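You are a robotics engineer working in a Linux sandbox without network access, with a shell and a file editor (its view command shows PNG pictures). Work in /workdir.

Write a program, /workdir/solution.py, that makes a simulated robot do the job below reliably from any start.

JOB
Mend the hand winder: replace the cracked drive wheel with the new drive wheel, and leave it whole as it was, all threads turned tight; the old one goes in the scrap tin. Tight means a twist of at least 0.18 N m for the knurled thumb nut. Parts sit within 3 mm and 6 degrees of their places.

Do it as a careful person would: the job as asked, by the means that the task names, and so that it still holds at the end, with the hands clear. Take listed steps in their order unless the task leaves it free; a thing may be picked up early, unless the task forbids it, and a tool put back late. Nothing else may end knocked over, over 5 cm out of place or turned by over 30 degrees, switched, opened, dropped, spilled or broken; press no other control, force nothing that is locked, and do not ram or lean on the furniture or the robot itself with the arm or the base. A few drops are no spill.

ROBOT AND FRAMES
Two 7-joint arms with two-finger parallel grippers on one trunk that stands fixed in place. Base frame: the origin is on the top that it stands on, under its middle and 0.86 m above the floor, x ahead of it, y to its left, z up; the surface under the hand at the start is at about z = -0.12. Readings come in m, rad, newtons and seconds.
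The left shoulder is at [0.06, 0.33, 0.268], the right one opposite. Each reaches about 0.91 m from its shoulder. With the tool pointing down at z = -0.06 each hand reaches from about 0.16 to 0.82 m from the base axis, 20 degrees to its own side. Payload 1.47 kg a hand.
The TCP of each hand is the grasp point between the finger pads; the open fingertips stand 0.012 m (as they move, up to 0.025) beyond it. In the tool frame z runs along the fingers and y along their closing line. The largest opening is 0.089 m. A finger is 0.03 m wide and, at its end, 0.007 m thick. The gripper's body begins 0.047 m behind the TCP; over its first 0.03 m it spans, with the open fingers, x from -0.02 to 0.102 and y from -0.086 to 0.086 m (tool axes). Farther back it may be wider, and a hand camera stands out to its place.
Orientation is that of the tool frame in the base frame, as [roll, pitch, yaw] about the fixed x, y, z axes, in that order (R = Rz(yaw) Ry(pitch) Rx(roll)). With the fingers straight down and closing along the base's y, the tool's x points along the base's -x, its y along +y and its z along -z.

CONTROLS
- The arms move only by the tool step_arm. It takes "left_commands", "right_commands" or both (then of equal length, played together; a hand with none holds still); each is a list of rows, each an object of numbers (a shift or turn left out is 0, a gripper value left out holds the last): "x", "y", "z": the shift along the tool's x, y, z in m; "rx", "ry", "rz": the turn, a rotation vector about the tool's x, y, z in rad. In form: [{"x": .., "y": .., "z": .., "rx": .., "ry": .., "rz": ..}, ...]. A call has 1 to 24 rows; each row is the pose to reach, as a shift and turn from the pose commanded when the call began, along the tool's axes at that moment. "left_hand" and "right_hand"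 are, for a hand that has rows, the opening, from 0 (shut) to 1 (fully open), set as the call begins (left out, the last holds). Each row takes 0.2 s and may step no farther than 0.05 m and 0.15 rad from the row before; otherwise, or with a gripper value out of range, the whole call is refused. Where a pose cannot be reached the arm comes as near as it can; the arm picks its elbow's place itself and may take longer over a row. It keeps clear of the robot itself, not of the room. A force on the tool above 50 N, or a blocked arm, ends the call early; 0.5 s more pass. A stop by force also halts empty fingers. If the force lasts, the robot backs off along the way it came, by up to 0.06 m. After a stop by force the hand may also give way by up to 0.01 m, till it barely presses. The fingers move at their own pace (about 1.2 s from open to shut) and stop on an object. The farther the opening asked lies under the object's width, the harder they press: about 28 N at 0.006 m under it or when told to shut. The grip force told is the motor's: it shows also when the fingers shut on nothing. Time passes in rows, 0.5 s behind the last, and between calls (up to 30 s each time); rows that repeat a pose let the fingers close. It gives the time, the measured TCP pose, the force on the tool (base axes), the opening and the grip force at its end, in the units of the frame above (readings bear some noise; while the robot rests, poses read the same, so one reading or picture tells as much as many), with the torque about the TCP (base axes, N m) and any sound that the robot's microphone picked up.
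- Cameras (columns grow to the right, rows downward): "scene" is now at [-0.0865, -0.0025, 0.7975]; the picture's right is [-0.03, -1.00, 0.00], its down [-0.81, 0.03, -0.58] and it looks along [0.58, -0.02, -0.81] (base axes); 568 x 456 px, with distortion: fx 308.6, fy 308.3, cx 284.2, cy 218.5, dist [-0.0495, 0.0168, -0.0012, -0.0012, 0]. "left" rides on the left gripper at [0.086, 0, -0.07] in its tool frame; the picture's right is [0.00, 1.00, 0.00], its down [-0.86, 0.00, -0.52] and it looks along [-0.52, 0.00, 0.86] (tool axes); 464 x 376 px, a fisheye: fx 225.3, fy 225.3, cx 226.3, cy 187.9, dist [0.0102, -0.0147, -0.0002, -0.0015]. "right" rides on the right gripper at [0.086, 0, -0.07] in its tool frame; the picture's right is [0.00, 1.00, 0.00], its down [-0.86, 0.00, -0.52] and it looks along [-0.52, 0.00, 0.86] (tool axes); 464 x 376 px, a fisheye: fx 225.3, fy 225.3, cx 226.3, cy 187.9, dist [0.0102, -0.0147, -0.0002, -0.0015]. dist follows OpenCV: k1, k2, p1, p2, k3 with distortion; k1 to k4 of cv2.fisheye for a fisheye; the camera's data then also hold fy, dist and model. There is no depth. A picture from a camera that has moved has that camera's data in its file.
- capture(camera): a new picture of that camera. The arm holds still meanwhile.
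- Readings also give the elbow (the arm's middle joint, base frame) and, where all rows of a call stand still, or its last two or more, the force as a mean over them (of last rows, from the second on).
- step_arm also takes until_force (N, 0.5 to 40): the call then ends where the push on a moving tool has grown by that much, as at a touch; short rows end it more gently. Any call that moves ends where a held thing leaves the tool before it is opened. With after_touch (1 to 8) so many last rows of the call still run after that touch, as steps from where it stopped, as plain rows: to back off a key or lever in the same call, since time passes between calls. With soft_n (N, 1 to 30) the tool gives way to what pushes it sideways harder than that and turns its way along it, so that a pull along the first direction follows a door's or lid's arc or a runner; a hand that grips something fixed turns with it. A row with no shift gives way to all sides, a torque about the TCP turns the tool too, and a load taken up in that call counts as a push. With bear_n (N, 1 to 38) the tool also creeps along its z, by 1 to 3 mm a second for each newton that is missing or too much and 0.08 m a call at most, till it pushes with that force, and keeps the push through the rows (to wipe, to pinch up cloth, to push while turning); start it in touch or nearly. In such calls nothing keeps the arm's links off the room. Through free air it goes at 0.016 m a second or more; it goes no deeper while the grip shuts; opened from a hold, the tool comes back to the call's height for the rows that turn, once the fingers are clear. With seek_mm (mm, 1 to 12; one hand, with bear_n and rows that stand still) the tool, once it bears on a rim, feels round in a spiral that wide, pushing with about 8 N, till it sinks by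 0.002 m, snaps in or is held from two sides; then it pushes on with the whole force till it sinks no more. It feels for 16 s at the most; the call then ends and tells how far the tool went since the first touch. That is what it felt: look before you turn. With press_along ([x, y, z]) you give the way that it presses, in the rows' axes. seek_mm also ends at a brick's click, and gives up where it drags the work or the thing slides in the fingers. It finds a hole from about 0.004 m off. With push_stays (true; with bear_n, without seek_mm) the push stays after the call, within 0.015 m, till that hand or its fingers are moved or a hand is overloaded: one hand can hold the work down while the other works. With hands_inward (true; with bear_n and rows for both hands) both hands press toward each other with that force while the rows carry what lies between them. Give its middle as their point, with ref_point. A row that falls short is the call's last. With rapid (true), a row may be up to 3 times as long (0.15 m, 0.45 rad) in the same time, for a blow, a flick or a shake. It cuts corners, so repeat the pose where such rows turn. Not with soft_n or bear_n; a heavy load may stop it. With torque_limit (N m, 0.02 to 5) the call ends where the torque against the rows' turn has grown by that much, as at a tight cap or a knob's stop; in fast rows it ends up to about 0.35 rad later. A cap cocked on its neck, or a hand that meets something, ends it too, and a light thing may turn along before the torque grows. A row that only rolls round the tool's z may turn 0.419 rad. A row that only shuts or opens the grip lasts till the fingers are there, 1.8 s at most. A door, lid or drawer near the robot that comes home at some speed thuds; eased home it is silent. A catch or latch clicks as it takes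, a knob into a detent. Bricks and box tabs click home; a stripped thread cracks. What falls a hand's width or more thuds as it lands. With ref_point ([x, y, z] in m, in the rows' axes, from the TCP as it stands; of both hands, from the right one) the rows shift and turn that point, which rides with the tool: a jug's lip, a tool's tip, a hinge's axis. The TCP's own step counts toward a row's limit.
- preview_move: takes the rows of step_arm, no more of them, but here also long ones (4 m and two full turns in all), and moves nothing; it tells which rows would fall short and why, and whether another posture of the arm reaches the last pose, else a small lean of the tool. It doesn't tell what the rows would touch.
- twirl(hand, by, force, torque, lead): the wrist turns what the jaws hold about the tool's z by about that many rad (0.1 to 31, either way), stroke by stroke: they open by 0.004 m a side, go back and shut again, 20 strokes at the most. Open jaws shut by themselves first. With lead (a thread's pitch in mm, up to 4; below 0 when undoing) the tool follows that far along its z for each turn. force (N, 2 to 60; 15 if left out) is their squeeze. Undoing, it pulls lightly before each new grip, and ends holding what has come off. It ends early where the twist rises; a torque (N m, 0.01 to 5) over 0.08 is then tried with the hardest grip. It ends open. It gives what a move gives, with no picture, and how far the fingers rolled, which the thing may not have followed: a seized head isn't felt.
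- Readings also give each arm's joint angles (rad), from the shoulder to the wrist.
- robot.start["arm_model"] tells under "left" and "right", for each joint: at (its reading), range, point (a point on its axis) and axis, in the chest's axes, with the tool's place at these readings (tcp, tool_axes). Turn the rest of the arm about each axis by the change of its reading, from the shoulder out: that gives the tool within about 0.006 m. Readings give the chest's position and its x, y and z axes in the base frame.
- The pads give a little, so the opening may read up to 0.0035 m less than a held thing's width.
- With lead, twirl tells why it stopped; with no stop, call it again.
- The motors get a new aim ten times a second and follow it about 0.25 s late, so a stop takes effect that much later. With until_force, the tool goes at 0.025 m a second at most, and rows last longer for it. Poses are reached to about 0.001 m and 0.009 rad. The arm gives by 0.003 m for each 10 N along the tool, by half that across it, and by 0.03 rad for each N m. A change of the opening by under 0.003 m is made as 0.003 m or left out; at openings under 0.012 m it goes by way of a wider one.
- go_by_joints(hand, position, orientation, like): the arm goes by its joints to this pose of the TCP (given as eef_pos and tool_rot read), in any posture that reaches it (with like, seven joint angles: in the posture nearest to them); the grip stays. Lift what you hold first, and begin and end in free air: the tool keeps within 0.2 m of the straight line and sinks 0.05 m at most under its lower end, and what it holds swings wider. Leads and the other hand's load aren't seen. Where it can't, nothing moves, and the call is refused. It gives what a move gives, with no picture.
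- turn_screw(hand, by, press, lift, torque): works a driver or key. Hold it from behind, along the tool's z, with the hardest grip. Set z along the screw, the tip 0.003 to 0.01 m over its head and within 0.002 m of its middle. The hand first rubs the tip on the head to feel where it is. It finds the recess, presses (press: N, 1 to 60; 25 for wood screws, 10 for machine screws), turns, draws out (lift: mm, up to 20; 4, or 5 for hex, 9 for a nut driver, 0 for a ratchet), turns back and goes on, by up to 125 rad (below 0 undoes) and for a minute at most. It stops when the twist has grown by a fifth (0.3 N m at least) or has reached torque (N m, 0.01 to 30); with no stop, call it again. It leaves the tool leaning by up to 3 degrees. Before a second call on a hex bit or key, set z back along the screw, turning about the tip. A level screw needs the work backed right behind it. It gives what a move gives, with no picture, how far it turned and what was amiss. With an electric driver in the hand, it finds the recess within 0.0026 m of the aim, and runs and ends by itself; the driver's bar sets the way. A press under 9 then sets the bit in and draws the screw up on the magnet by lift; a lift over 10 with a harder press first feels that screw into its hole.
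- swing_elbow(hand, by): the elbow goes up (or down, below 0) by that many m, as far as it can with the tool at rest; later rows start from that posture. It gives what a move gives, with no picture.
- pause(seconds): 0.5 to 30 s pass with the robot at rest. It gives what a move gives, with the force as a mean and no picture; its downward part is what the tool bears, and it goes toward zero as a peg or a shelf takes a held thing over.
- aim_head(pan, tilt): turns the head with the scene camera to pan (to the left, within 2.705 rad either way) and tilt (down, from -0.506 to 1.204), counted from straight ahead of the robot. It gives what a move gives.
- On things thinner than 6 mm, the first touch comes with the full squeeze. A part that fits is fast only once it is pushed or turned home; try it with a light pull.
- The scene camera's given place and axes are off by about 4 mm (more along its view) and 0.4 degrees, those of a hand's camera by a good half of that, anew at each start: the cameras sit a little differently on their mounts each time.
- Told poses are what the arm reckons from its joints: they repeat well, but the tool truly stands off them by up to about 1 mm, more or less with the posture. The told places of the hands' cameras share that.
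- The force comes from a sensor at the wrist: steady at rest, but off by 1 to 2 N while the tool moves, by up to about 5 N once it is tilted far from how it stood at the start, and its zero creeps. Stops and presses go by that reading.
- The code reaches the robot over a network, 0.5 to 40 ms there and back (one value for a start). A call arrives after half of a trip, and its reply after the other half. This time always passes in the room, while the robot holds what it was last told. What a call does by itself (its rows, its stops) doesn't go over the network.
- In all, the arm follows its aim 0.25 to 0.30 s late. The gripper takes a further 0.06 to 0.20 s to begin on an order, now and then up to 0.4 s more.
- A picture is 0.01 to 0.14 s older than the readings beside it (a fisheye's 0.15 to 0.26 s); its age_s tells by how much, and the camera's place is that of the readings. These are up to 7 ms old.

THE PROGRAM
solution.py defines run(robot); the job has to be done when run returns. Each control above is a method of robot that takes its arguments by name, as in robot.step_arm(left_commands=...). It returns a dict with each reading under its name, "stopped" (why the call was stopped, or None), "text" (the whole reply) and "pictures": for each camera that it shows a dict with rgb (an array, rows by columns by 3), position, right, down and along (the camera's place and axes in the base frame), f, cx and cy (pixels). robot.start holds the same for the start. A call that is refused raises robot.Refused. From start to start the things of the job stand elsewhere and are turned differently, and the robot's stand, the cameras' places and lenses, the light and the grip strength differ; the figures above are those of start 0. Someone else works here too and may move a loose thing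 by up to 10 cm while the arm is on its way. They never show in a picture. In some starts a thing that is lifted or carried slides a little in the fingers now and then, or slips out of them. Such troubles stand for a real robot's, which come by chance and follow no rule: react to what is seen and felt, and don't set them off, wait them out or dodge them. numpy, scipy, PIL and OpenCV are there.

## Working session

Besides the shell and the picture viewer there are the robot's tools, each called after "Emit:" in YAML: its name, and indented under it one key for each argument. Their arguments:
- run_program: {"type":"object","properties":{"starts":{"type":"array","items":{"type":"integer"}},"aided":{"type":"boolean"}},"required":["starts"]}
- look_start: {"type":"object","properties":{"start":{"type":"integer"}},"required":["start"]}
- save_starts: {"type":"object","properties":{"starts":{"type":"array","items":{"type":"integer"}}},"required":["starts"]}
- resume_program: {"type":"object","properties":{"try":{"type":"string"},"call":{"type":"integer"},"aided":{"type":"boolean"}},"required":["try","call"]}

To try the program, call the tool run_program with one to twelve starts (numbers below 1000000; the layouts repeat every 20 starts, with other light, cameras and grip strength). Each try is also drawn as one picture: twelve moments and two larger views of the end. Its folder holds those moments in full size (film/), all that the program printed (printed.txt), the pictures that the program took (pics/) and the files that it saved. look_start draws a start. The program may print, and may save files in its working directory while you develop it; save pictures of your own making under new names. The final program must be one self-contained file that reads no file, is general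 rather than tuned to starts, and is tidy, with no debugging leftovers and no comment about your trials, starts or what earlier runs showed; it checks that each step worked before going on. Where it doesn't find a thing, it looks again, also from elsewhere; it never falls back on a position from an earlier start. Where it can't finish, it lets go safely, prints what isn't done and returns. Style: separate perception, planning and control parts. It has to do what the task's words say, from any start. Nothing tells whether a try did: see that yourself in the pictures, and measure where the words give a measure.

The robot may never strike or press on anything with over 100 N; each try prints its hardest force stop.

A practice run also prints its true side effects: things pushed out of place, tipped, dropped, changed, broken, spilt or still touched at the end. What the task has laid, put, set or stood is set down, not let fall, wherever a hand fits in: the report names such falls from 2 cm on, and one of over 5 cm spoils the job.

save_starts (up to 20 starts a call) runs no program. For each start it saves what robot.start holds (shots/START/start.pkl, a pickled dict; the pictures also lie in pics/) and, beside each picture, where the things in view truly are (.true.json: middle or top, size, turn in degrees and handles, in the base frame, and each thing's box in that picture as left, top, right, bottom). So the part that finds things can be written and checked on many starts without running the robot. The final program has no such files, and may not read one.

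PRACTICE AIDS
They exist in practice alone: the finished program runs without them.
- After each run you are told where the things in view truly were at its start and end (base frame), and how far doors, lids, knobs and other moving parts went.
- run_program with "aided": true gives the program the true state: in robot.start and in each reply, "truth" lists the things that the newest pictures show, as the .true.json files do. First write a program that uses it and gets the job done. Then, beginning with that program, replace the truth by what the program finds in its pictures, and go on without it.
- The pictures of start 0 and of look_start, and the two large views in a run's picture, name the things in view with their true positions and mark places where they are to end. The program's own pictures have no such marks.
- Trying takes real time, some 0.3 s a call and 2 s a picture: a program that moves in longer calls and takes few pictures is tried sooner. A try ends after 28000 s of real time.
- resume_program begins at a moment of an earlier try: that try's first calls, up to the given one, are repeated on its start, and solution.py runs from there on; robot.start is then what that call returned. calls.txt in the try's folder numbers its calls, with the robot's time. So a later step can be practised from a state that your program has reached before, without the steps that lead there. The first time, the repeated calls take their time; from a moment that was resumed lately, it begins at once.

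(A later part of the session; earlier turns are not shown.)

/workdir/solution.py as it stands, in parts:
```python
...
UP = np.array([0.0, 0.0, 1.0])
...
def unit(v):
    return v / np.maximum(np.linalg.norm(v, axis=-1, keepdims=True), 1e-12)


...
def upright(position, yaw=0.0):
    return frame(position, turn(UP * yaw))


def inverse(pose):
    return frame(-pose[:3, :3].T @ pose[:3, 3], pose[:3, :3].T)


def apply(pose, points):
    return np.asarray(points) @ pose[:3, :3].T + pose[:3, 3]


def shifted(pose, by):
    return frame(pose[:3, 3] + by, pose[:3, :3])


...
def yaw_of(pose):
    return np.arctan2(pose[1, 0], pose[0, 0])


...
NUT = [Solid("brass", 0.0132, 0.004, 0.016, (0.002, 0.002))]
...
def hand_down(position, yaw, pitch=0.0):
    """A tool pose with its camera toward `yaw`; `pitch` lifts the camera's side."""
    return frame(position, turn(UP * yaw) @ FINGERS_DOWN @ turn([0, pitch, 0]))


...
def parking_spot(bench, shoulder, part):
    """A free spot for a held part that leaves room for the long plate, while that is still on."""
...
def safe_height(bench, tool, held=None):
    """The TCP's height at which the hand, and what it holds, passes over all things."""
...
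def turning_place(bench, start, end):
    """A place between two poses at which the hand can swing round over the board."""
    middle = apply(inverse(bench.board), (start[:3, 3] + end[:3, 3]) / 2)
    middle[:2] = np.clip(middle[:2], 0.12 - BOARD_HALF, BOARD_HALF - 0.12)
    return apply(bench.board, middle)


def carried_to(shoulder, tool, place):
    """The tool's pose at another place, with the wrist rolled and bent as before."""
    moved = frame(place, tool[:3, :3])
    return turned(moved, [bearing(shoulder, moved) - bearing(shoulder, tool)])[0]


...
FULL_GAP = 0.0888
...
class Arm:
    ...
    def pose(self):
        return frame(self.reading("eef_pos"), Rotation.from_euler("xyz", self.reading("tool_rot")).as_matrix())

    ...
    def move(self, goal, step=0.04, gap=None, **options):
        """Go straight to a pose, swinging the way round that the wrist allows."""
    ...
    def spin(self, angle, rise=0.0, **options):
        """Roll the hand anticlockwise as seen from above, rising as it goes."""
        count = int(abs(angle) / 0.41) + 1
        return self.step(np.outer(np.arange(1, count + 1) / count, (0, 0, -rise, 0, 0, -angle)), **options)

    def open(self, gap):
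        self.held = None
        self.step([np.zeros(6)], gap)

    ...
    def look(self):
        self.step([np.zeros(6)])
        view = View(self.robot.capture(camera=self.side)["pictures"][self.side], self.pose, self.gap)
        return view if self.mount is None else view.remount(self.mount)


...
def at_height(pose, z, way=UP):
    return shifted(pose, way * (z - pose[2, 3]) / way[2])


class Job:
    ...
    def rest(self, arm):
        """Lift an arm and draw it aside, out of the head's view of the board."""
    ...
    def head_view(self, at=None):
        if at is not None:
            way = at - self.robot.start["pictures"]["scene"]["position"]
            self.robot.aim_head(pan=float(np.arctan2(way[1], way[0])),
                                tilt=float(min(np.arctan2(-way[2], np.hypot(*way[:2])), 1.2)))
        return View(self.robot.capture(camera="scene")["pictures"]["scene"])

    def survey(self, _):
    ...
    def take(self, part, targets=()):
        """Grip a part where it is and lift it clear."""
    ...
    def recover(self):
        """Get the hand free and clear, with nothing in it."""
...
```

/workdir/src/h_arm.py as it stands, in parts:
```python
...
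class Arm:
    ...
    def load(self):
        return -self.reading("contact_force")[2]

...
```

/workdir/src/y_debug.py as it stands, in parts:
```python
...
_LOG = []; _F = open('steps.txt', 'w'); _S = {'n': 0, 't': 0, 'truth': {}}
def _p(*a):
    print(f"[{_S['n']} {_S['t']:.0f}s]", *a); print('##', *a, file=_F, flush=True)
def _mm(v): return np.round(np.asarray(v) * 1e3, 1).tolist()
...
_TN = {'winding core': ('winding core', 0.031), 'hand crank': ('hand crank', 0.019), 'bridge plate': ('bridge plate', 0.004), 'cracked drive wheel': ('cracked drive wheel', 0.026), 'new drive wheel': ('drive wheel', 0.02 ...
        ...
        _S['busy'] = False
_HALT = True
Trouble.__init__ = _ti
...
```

```bash
cd /workdir; for f in exp10.py ed.py rl.py pv.py show.py ev.py mock.py; do echo "=== $f"; cat $f; done; head -20 src/dc.py; nproc; free -g
```

```text
=== exp10.py

def _run(robot):
    job = Job(robot); b = job.bench
    job.survey(None)
    core, crank = b.parts['core'], b.parts['crank']
    def grab(part):
        grip = job.choose_arm(part); arm = job.arm
        job.go_over(part.pose @ grip, UP, part.width + 2 * ROOM_A_SIDE); job.find(part)
        tool = part.pose @ grip
        arm.move(at_height(tool, arm.pose[2, 3])); arm.feel(shifted(tool, 0.006 * UP)); arm.feel(tool); arm.shut_on(part)
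        part.in_hand = inverse(arm.pose) @ part.pose
        return arm
    def creep(arm, dz, n, tag, fmax=30):
        out = []
        for k in range(n):
            try: arm.step([(0, 0, dz, 0, 0, 0), (0, 0, dz, 0, 0, 0), (0, 0, dz, 0, 0, 0)])
            except Trouble as e: out.append(str(e))
            t = arm.readings['text']; F = arm.reading('contact_force')[2]
            out.append(f"{arm.pose[2,3]*1e3:.1f}:{F:.1f}" + (' ' + t[t.index('heard'):].split('\n')[0] if 'heard' in t else ''))
            if abs(F) > fmax: break
        print(tag, ' '.join(out))
    arm = grab(core); creep(arm, -0.001, 6, 'core up'); creep(arm, 0.001, 14, 'core down', 22); creep(arm, -0.001, 14, 'core up'); arm.feel(shifted(arm.pose, -0.02 * UP), 3); job.arm.held = core; job.let_go()
    job.take_off(core)
    arm = grab(crank)
    creep(arm, -0.0007, 16, 'crank up')
    arm.feel(shifted(arm.pose, -0.02 * UP), 9); print('feel9', arm.pose[2, 3], 'heard' in arm.readings['text'])
    creep(arm, -0.0007, 16, 'crank up')
    creep(arm, 0.0007, 34, 'crank down', 30)
    creep(arm, -0.0007, 30, 'crank up')
    arm.feel(shifted(arm.pose, -0.025 * UP), 3); print('feel3', arm.pose[2, 3], 'heard' in arm.readings['text'])
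    arm.open(0.074); arm.shut_on(crank)
    creep(arm, -0.0007, 16, 'crank up')
    arm.feel(shifted(arm.pose, -0.025 * UP), 20); print('feel20', arm.pose[2, 3], 'heard' in arm.readings['text'])
    arm.open(0.074); arm.shut_on(crank)
    creep(arm, -0.0007, 16, 'crank up')
    arm.feel(shifted(arm.pose, -0.025 * UP), 20)
    job.arm.held = crank; job.let_go()
=== ed.py
def sub(f, a, b):
    s = open(f).read(); assert s.count(a) == 1, (f, a[:60], s.count(a)); open(f, 'w').write(s.replace(a, b))
def cut(f, a, b, new=''):
    s = open(f).read(); assert s.count(a) == 1, (f, a, s.count(a)); i = s.index(a); j = s.index(b, i + 1) if b else len(s); open(f, 'w').write(s[:i] + new + s[j:])
A, B, C, D, E, F, G, H, J, Y = ('/workdir/src/' + n + '.py' for n in 'a_head b_shapes c_cam d_fit e_find f_bench g_plan h_arm i_job y_debug'.split())
=== rl.py
# helpers to replay logged pictures with the current source
import pickle,glob,time,numpy as np,cv2
for f in sorted(glob.glob('/workdir/src/[a-x]_*.py')): exec(open(f).read())
def LOG(run): return {e['name']:e for e in pickle.load(open(f'/workdir/runs/{run}/log.pkl','rb'))}
def state(e):
    b=Bench(); s=e['bench']; b.winder,b.board,b.tin=s['winder'],s['board'],s['tin']
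    for k,p in b.parts.items():
        for a,v in s['parts'][k].items(): setattr(p,a,v)
    return b
def view(e,mount=True):
    if e['cam']=='scene': return View(e['pic'])
    v=View(e['pic'],frame(e['p'],e['R']),e['gap']); m=e['bench']['mount'][e['cam']]
    return v.remount(m) if mount and m is not None else v
def paint(v,bodies,k=2,crop=None):
    im=cv2.resize(v.rgb.astype(np.uint8),None,fx=k,fy=k,interpolation=cv2.INTER_CUBIC)
    for i,b in enumerate(bodies):
        p,n,o=outline_seen(v,b,[x for x in bodies if x is not b])
        for x,y in v.project(apply(b.pose,p)): cv2.circle(im,(int((x+.5)*k),int((y+.5)*k)),1,[(0,255,0),(255,0,255),(0,255,255),(255,255,0)][i%4],-1)
    if crop: x,y,w=crop; im=im[y*k:(y+w*3//4)*k,x*k:(x+w)*k]
    return im
def save(ims,c=2,w=700):
    ims=[cv2.resize(i,(w,w*3//4),interpolation=cv2.INTER_AREA) for i in ims]
    while len(ims)%c: ims.append(np.zeros_like(ims[0]))
    cv2.imwrite('/workdir/v/a.png',np.vstack([np.hstack(ims[i:i+c]) for i in range(0,len(ims),c)])[...,::-1])
def mm(v): return np.round(np.asarray(v)*1e3,1).tolist()
def truth(e,name): return [t for t in e['truth'] or [] if t['name']==name and 'size' in t and 'centre' in t]
=== pv.py
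# pv.py RUN name[:x0,y0,w] ... -> v/a.png
import pickle,sys,numpy as np,cv2
L={e['name']:e for e in pickle.load(open(f'runs/{sys.argv[1]}/log.pkl','rb'))}
ims=[]
for a in sys.argv[2:]:
    n,*c=a.split(':'); im=L[n]['pic']['rgb']
    if c:
        x,y,w=map(int,c[0].split(',')); im=im[y:y+w*3//4,x:x+w]
    im=cv2.resize(im,(600,450),interpolation=cv2.INTER_CUBIC).copy(); cv2.putText(im,n,(5,20),0,0.7,(255,255,0),2); ims.append(im)
c=3 if len(ims)>4 else 2 if len(ims)>1 else 1
while len(ims)%c: ims.append(np.zeros_like(ims[0]))
cv2.imwrite('v/a.png',np.vstack([np.hstack(ims[i:i+c]) for i in range(0,len(ims),c)])[...,::-1])
=== show.py
import sys,re
run=sys.argv[1]; a,b=int(sys.argv[2]),int(sys.argv[3]); full=len(sys.argv)>4; n=0
for l in open(f'/workdir/runs/{run}/steps.txt'):
    m=re.match(r'(\d+) ',l)
    if m: n=int(m.group(1))
    if a<=n<=b:
        if not full: l=re.sub(r"el \[[^]]*\] ","",l)
        l=l.replace('step_arm ','').replace("'until_force'",'uf').replace("'torque_limit'",'tl').replace("'right_hand'",'g').replace("'left_hand'",'g').replace('0.0,','0,').replace('-0,','0,').replace(', ',',').replace(' {} ',' ').replace('; the commanded pose is now the measured one','').replace('stopped in row','row')
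        l=re.sub(r' \((left|right) hand\)','',l); l=re.sub(r'(?<![\d])0\.(\d)',r'.\1',l)
        print(l.rstrip()[:230])
=== ev.py
# events in runs: slides in the fingers, things moved by someone, insert misses
import sys,glob,re,pickle,numpy as np
from scipy.spatial.transform import Rotation as Ro
N={'core':'winding core','crank':'hand crank','plate':'bridge plate','old':'cracked drive wheel','new':'drive wheel','nut_a':'knurled thumb nut','nut_b':'knurled thumb nut'}
for d in sorted(glob.glob(f'/workdir/runs/{sys.argv[1]}_*')):
    out=[]; L=open(d+'/steps.txt').read().split('\n'); n=0
    for i,l in enumerate(L):
        m=re.match(r'(\d+) ',l); n=int(m[1]) if m else n
        if 'see_slide' in l and 'see_held' in L[i-1]:
            m=re.search(r"\('(.*?)', \((\[.*?\]), (\[.*?\])",L[i-1])
            if not m: out.append(f'{n} held? '+L[i-1][12:50])
            elif np.linalg.norm(eval(m[2]))>2.0 or np.linalg.norm(eval(m[3]))>25: out.append(f'{n} slide {m[1]} {m[2]} {m[3]}')
        if 'capture' in l and "'insert', 'look'" in l: out.append(f'{n} miss')
        if 'height_over_seat' in l:
            m=re.search(r"\('(.*?)', (.*?)\)",l)
            if m[2]=='None' or abs(float(m[2]))>2: out.append(f'{n} h {m[1]} {m[2]}')
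    last={}; held=set()
    for e in pickle.load(open(d+'/log.pkl','rb')):
        if 'bench' not in e or not e['truth']: continue
        for t in e['truth']:
            if 'size' not in t or 'centre' not in t or 'nut' in t['name'] or 'napkin' in t['name']: continue
            c=np.array(t['centre']); p=last.get(t['name'])
            near='p' in e and np.linalg.norm(c-e['p'])<0.075
            if p is not None and not near and not p[1] and np.linalg.norm(c-p[0])>0.006: out.append(f"{e['name']} moved {t['name']} {np.round((c-p[0])*1e3).tolist()}")
            last[t['name']]=(c,near)
    print(d.split('/')[-1],'; '.join(out))
=== mock.py
"""crude offline stand-in for the robot: flow check only"""
import sys,os,pickle,numpy as np,cv2,importlib.util,json,glob
from scipy.spatial.transform import Rotation as Ro
s=int(sys.argv[1]); EV=dict(a.split('=') for a in sys.argv[2:])
os.makedirs(f'/tmp/mock{s}',exist_ok=True); os.chdir(f'/tmp/mock{s}')
spec=importlib.util.spec_from_file_location('sol','/workdir/solution.py'); S=importlib.util.module_from_spec(spec); sys.modules['sol']=S; spec.loader.exec_module(S)
from sol import frame,apply,inverse,upright,turn,wrap,shifted,UP,yaw_of
st=pickle.load(open(f'/workdir/shots/{s}/start.pkl','rb')); T={}
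for f in glob.glob(f'/workdir/shots/{s}/**/*.true.json',recursive=True): T.update({t['name']:t for t in json.load(open(f))['things'] if 'centre' in t})
COL=dict(blue=(40,70,100),grey=(190,190,185),dark=(50,50,52),red=(170,40,35),brass=(200,160,50),brown=(140,80,45))
class R:
    class Refused(Exception): pass
    def __init__(m):
        m.start=st; m.t=0; z=T['winder base']['foot_top_z'][0]; m.z=z
        m.W=upright([*T['winder base']['centre'][:2],z],np.pi/2*np.sign(z)); m.P=S.winder_parts()
        for p in m.P.values(): p.pose=m.W@p.seat; p.turns=0
        m.P['new'].pose=upright([*T['drive wheel']['centre'][:2],z]); m.tin=upright([*T['scrap tin']['centre'][:2],z],np.radians(T['scrap tin']['yaw']))
        m.board=upright([*T['mending board']['centre'][:2],z],np.pi/2); m.pose={};m.gap={};m.roll={};m.held={}; m.tz=0; m.head=st['pictures']['scene']
        for h in('left','right'):
            m.pose[h]=frame(st[h+'_eef_pos'],Ro.from_euler('xyz',st[h+'_tool_rot']).as_matrix()); m.gap[h]=0.0888; m.roll[h]=S.roll_at(m.sh(h),m.pose[h]); m.held[h]=None
    def sh(m,h): return np.array([0.06,0.33 if h=='left' else -0.33,0.268])
    def read(m,stop=None):
        r=dict(time=m.t,stopped=stop,text=stop or '')
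        for h in m.pose:
            r.update({h+'_eef_pos':m.pose[h][:3,3].round(4).tolist(),h+'_tool_rot':Ro.from_matrix(m.pose[h][:3,:3]).as_euler('xyz').round(3).tolist(),h+'_finger_gap':m.gap[h],h+'_joint angles':[0]*6+[round(m.roll[h]*(1 if h=='left' else -1),3)],h+'_elbow':(m.sh(h)+[0,0,0.3]).tolist(),h+'_contact_force':[0,0,0],h+'_mean force':[0,0,0],h+'_grip_force':0,h+'_wrist_torque':[0,0,round(m.tz+np.random.randn()*0.03,2)]})
        return r
    def floor(m,p,pose):
        l=apply(inverse(m.W),pose[:3,3])
        for q in [p]:
            d=np.linalg.norm(l[:2]-q.seat[:2,3])
            if d<0.02: return m.z+q.seat[2,3]+(p.rim if d>0.0025 else (max(min(p.turns,6),0)*1e-3 if p.solids is S.NUT else 0))
        return m.z+0.004*(S.apart(pose,m.tin)<0.05)
    def step_arm(m,until_force=None,torque_limit=None,**k):
        h='left' if 'left_commands' in k else 'right'; rows=k[h+'_commands']; assert 1<=len(rows)<=24; p0=m.pose[h]; prev=np.eye(4); pv=np.zeros(6); m.t+=0.5
        if h+'_hand' in k:
            g=k[h+'_hand']*0.0888; m.t+=0.5
            if m.held[h] and g>m.held[h][0].width:
                p=m.held[h][0]; m.held[h]=None; m.tz=0; fall=p.pose[2,3]-m.floor(p,p.pose)
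                if fall>0.002: print('MOCK fall',p.name,fall)
                p.pose=shifted(p.pose,-fall*UP)
            for p in m.P.values():
                l=apply(inverse(p0),apply(p.pose,[0,0,p.tips+0.01]))
                if not m.held[h] and g<p.width and np.abs(l-[0,0,0.014]).max()<0.009: ih=inverse(p0)@p.pose; ih[1,3]=0; m.held[h]=(p,ih)
            m.gap[h]=m.held[h][0].width if m.held[h] else g
        for row in rows:
            v=np.array([row.get(a,0) for a in('x','y','z','rx','ry','rz')]); M=frame(v[:3],turn(v[3:])); d=inverse(prev)@M; pure=not v[3:5].any()
            if np.linalg.norm(d[:3,3])>0.05 or np.linalg.norm(S.rotvec(d[:3,:3]))>(0.419 if pure else 0.15): raise m.Refused('row too long')
            prev=M; new=p0@M; old=m.pose[h]; m.t+=max(0.2,np.linalg.norm(d[:3,3])/0.025*bool(until_force)); stop=None
            out=S.wrist_from(m.sh(h),new)
            if np.hypot(np.linalg.norm(out[:2])-0.076,out[2])>0.649: print('MOCK unreachable',new[:3,3])
            if m.held[h]:
                p,ih=m.held[h]; q=new@ih; f=m.floor(p,q); nut=p.solids is S.NUT and f>m.z+0.04 and p.pose[2,3]<m.z+0.0555
                if nut:
                    p.turns=min(p.turns+wrap(yaw_of(new)-yaw_of(old))/2/np.pi,6.2); m.tz=min(max(-p.turns*6.28*0.4,0),0.35)
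                    if torque_limit and m.tz>torque_limit: stop='the torque grew by the amount asked'
                    if until_force and p.turns<6.1 and q[2,3]>p.pose[2,3]+0.0005: new=old; stop='as was asked'
                if q[2,3]<f-1e-4 and until_force: new=shifted(new,(f-q[2,3])*UP); stop='as was asked'
                elif q[2,3]<f-0.004: print('MOCK crash',p.name)
                p.pose=new@ih
                if EV.get('drop')==p.name.split()[-1] and p.pose[2,3]>m.z+0.06 and f<m.z+0.01:
                    del EV['drop']; m.held[h]=None; m.gap[h]=0; p.pose=upright([*p.pose[:2,3],m.z],yaw_of(p.pose)+0.4); stop='the held thing left'
            elif until_force and m.gap[h]<0.005 and S.apart(new,m.P['core'].pose)<0.015 and new[2,3]<m.z+0.1363: new=shifted(new,(m.z+0.1363-new[2,3])*UP); stop='as was asked'
            if until_force==30: new=old; stop='as was asked; heard: snap'
            m.roll[h]+=wrap(S.roll_at(m.sh(h),new)-S.roll_at(m.sh(h),old)); m.pose[h]=new
            if abs(m.roll[h])>3.05: print('MOCK roll limit')
            if 'move' in EV and not m.held[h] and (p:=m.P.get(EV['move'])) and p.pose[2,3]<m.z+0.005 and S.apart(new,p.pose)<0.003 and new[2,3]<m.z+float(EV.get('at',0.2)):
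                del EV['move']; p.pose=S.turned(shifted(p.pose,apply(upright((0,0,0),yaw_of(m.W)),eval(EV.get('by','[-0.05,0.0,0]')))),[0.5])[0]
            if stop: return m.read(stop)
        return m.read()
    def twirl(m,hand,**k):
        m.held[hand]=None; m.gap[hand]=0.038; m.tz=0; return m.read('the twist at the wrist rose to the torque asked for')
    def pause(m,seconds): m.t+=seconds; return m.read()
    def swing_elbow(m,hand,by): return m.read()
    def aim_head(m,pan,tilt):
        A=turn([0,0,pan])@turn([0,tilt,0]); m.head=dict(m.head,along=A[:,0],right=-A[:,1],down=-A[:,2]); return m.read()
    def capture(m,camera):
        if camera=='scene': pic=dict(m.head)
        else:
            t=m.pose[camera]; pic=dict(st['pictures'][camera],position=apply(t,[0.086,0,-0.07]),right=t[:3,1],down=t[:3,:3]@S.unit(np.array([-.86,0,-.52])),along=t[:3,:3]@S.unit(np.array([-.52,0,.86])))
        v=S.View(pic); H,W=v.rgb.shape[:2]; px=np.stack(np.meshgrid(np.arange(W),np.arange(H)),-1).reshape(-1,2); rays=v.rays(px)
        pts=v.on_level(px,m.z); off=np.max(np.abs(apply(inverse(m.board),pts)[:,:2])-S.BOARD_HALF,axis=1)
        im=np.where((off<-0.0075)[:,None],[150,150,146],np.where((off<0)[:,None],[190,60,55],[170,130,90])).astype(float); dep=np.full(len(px),np.inf)
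        B=[(S.BASE,m.W),([S.replace(S.TIN[0],bottom=0,top=0.028) ] if 0 else S.TIN,m.tin)]+[(p.solids,p.pose) for p in m.P.values()]+([(S.finger_solids(m.gap[camera]),t)] if camera!='scene' else [])
        for sol,pose in B:
            near=np.nonzero(rays@S.unit(pose[:3,3]-v.eye)>np.cos(min(np.arcsin(min(0.13/np.linalg.norm(pose[:3,3]-v.eye),1))+0.02,2)))[0]
            e=apply(inverse(pose),v.eye); r=rays[near]@pose[:3,:3]
            for k,so in enumerate(sol):
                d=so.hit(e,r); on=d<dep[near]; zz=e[2]+r[on,2]*d[on]; dep[near[on]]=d[on]
                im[near[on]]=np.array(COL[so.colour])*np.where(np.abs(zz-so.top)<1e-5,1+0.15*(so.half is not None)+0.15*(sol is S.TIN),0.75)[:,None]
        pic['rgb']=np.clip(cv2.GaussianBlur(im.reshape(H,W,3),(0,0),0.7),0,255).astype(np.uint8)
        return dict(pictures={camera:pic},stopped=None,text='')
r=R(); S.run(r)
print('t',r.t,[(k,(apply(inverse(r.W),p.pose[:3,3])*1e3).round(1).tolist(),round(p.turns,2)) for k,p in r.P.items()])
import numpy as np, pickle
from scipy.spatial.transform import Rotation as Rot
def rz(a): return Rot.from_euler('z',a).as_matrix()
def ry(a): return Rot.from_euler('y',a).as_matrix()
def wrap(a): return (a+np.pi)%(2*np.pi)-np.pi
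FLIP=np.diag([1.,-1,-1])
def down(yaw,pitch=0): return rz(yaw)@FLIP@ry(pitch)
LOG=[]
class Arm:
    def __init__(s,robot,hand,st):
        s.r=robot;s.h=hand;s.st=st; s.sync()
        m=robot.start['arm_model'][hand]
        s.sh=np.array(m['point'][0])+robot.start['chest position']; s.sg=np.sign(m['axis'][6][2])
    def sync(s): s.cp=s.p;s.cR=s.R
    def upd(s,r): s.st.update(r); return s.st
    def g(s,k): return s.st[s.h+'_'+k]
    @property
    def p(s): return np.array(s.g('eef_pos'))
    @property
    def R(s): return Rot.from_euler('xyz',s.g('tool_rot')).as_matrix()
2
               total        used        free      shared  buff/cache   available
Mem:               3           0           3           0           0           3
Swap:              0           0           0
```

```bash
cd /workdir; python ev.py 017; ls runs | tail -20; ls runs/017_start0
```

```text
017_start0 
017_start1 134 slide thumb nut by the crank [3.4, -1.0, -2.9] [-0.5, -6.3, -0.2]; 188 slide thumb nut by the core [2.1, -0.6, -0.2] [-0.5, -3.3, -0.3]
017_start10 129 slide thumb nut by the crank [1.7, 1.0, -1.7] [-0.0, -3.1, -0.4]; 310 miss; 317 miss
017_start11 
017_start19 
017_start2 
017_start3 133 slide thumb nut by the crank [0.6, -2.2, -0.6] [-0.4, -1.4, 0.2]; 188 slide thumb nut by the core [0.4, -2.1, 0.2] [-1.6, -0.2, -0.6]; 339 slide thumb nut by the crank [0.9, 2.3, 0.5] [1.7, -0.9, 0.4]; 347 miss; 404 slide thumb nut by the core [0.3, 2.5, 0.4] [-0.2, -0.4, -0.9]; 412 miss
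017_start4 133 slide thumb nut by the crank [-0.6, 2.1, -0.9] [0.9, -0.8, -0.2]; 188 slide thumb nut by the core [-1.7, 1.8, 0.3] [-0.0, 3.1, -0.5]; 236 slide cracked drive wheel [1.1, 1.9, 0.1] [-1.5, -0.7, 0.1]
017_start5 
017_start7 
017_start8 
017_start9 
013_start6
014_start0
014_start13
014_start14
014_start6
015_start0
015_start6
016_start2
017_start0
017_start1
017_start10
017_start11
017_start19
017_start2
017_start3
017_start4
017_start5
017_start7
017_start8
017_start9
calls.txt
film
film.png
log.pkl
pics
printed.txt
solution.py
steps.txt
```

```bash
cd /workdir; cat > exp11.py <<'EOF'

# practice only: let each part go somewhere along its carry, and photograph where it lands
def _run(robot):
    job = Job(robot); b = job.bench
    job.survey(None)
    rng = np.random.default_rng(int(abs(robot.start['right_eef_pos'][0]) * 1e4))
    for key in ('core', 'crank', 'nut_a', 'nut_b', 'plate', 'old', 'new'):
        part = b.parts[key]
        try:
            job.take(part); arm = job.arm
            goal = (b.winder @ part.seat if key == 'new' else b.tin if key == 'old' else parking_spot(b, arm.shoulder, part))
            arm.move(at_height(arm.pose, safe_height(b, arm.pose, part)))
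            f = rng.uniform(0.05, 0.9); d = (goal[:3, 3] - part.pose[:3, 3]) * [1, 1, 0]
            arm.move(shifted(arm.pose, max(f - 0.02 / np.linalg.norm(d), 0) * d))
            arm.held = None; at = part.pose
            arm.move(shifted(arm.pose, 0.05 * unit(d)), 0.02, gap=min(part.width + 0.03, FULL_GAP))
            place = turning_place(b, at, at); out = place - arm.shoulder
            arm.move(at_height(arm.pose, b.level + 0.15), gap=FULL_GAP)
            arm.move(carried_to(arm.shoulder, arm.pose, [*place[:2], b.level + 0.15]))
            arm.move(hand_down([*place[:2], b.level + 0.15], yaw_of(arm.pose)))
            first = _S['n']; seen = {}
            for roll in (-2.4, -0.8, 0.8, 2.4):
                arm.spin(roll - arm.roll); arm.look(); seen.update(_S['truth']); _LOG[-1]['drop'] = (key, at)
            arm.spin(-arm.roll)
            n, h = _TN.get(part.name, ('knurled thumb nut', 0.008))
            ts = [t for t in seen.get(n, []) if part.solids is not NUT or all(np.linalg.norm(apply(p.pose, [0, 0, h]) - t['centre']) > 0.006 for p in b.parts.values() if p.solids is NUT and p is not part)]
            if not ts: _p('DROP', key, 'not seen'); part.pose = None; continue
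            t = min(ts, key=lambda t: np.linalg.norm(at[:3, 3] - t['centre']))
            _p('DROP', key, f'f {f:.2f} from', _mm(apply(inverse(b.winder), at[:3, 3])), 'to', _mm(apply(inverse(b.winder), t['centre'])), 'tilt', t['tilt'], 'yaw', t['yaw'])
            part.pose = upright(np.array(t['centre']) - h * UP, np.radians(t['yaw']))
        except (Trouble, robot.Refused) as e:
            if job.arm.held: job.arm.held = None
            job.recover()
    job.rest(job.arm); job.head_view(b.board[:3, 3])
EOF
sed -i 's/^_HALT = True/_HALT = False/' src/y_debug.py; cat src/[a-y]_*.py exp11.py > solution.py; python - <<'EOF'
import pickle
L=pickle.load(open('/workdir/runs/017_start0/log.pkl','rb'))
for t in L[-1]['truth']:
    if 'plate' in t['name'] or 'nut' in t['name']: print(t)
EOF
```

```text
{'name': 'bridge plate', 'centre': [0.626, -0.203, -0.096], 'size': [0.208, 0.044, 0.008], 'yaw': 69.0, 'tilt': 143, 'foot_top_z': [-0.112, -0.079]}
{'name': 'knurled thumb nut', 'centre': [0.459, -0.1, -0.104], 'size': [0.026, 0.026, 0.016], 'yaw': -127.0, 'tilt': 0, 'foot_top_z': [-0.112, -0.096]}
{'name': 'knurled thumb nut', 'centre': [0.459, 0.02, -0.104], 'size': [0.026, 0.026, 0.016], 'yaw': -43.0, 'tilt': 0, 'foot_top_z': [-0.112, -0.096]}
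```

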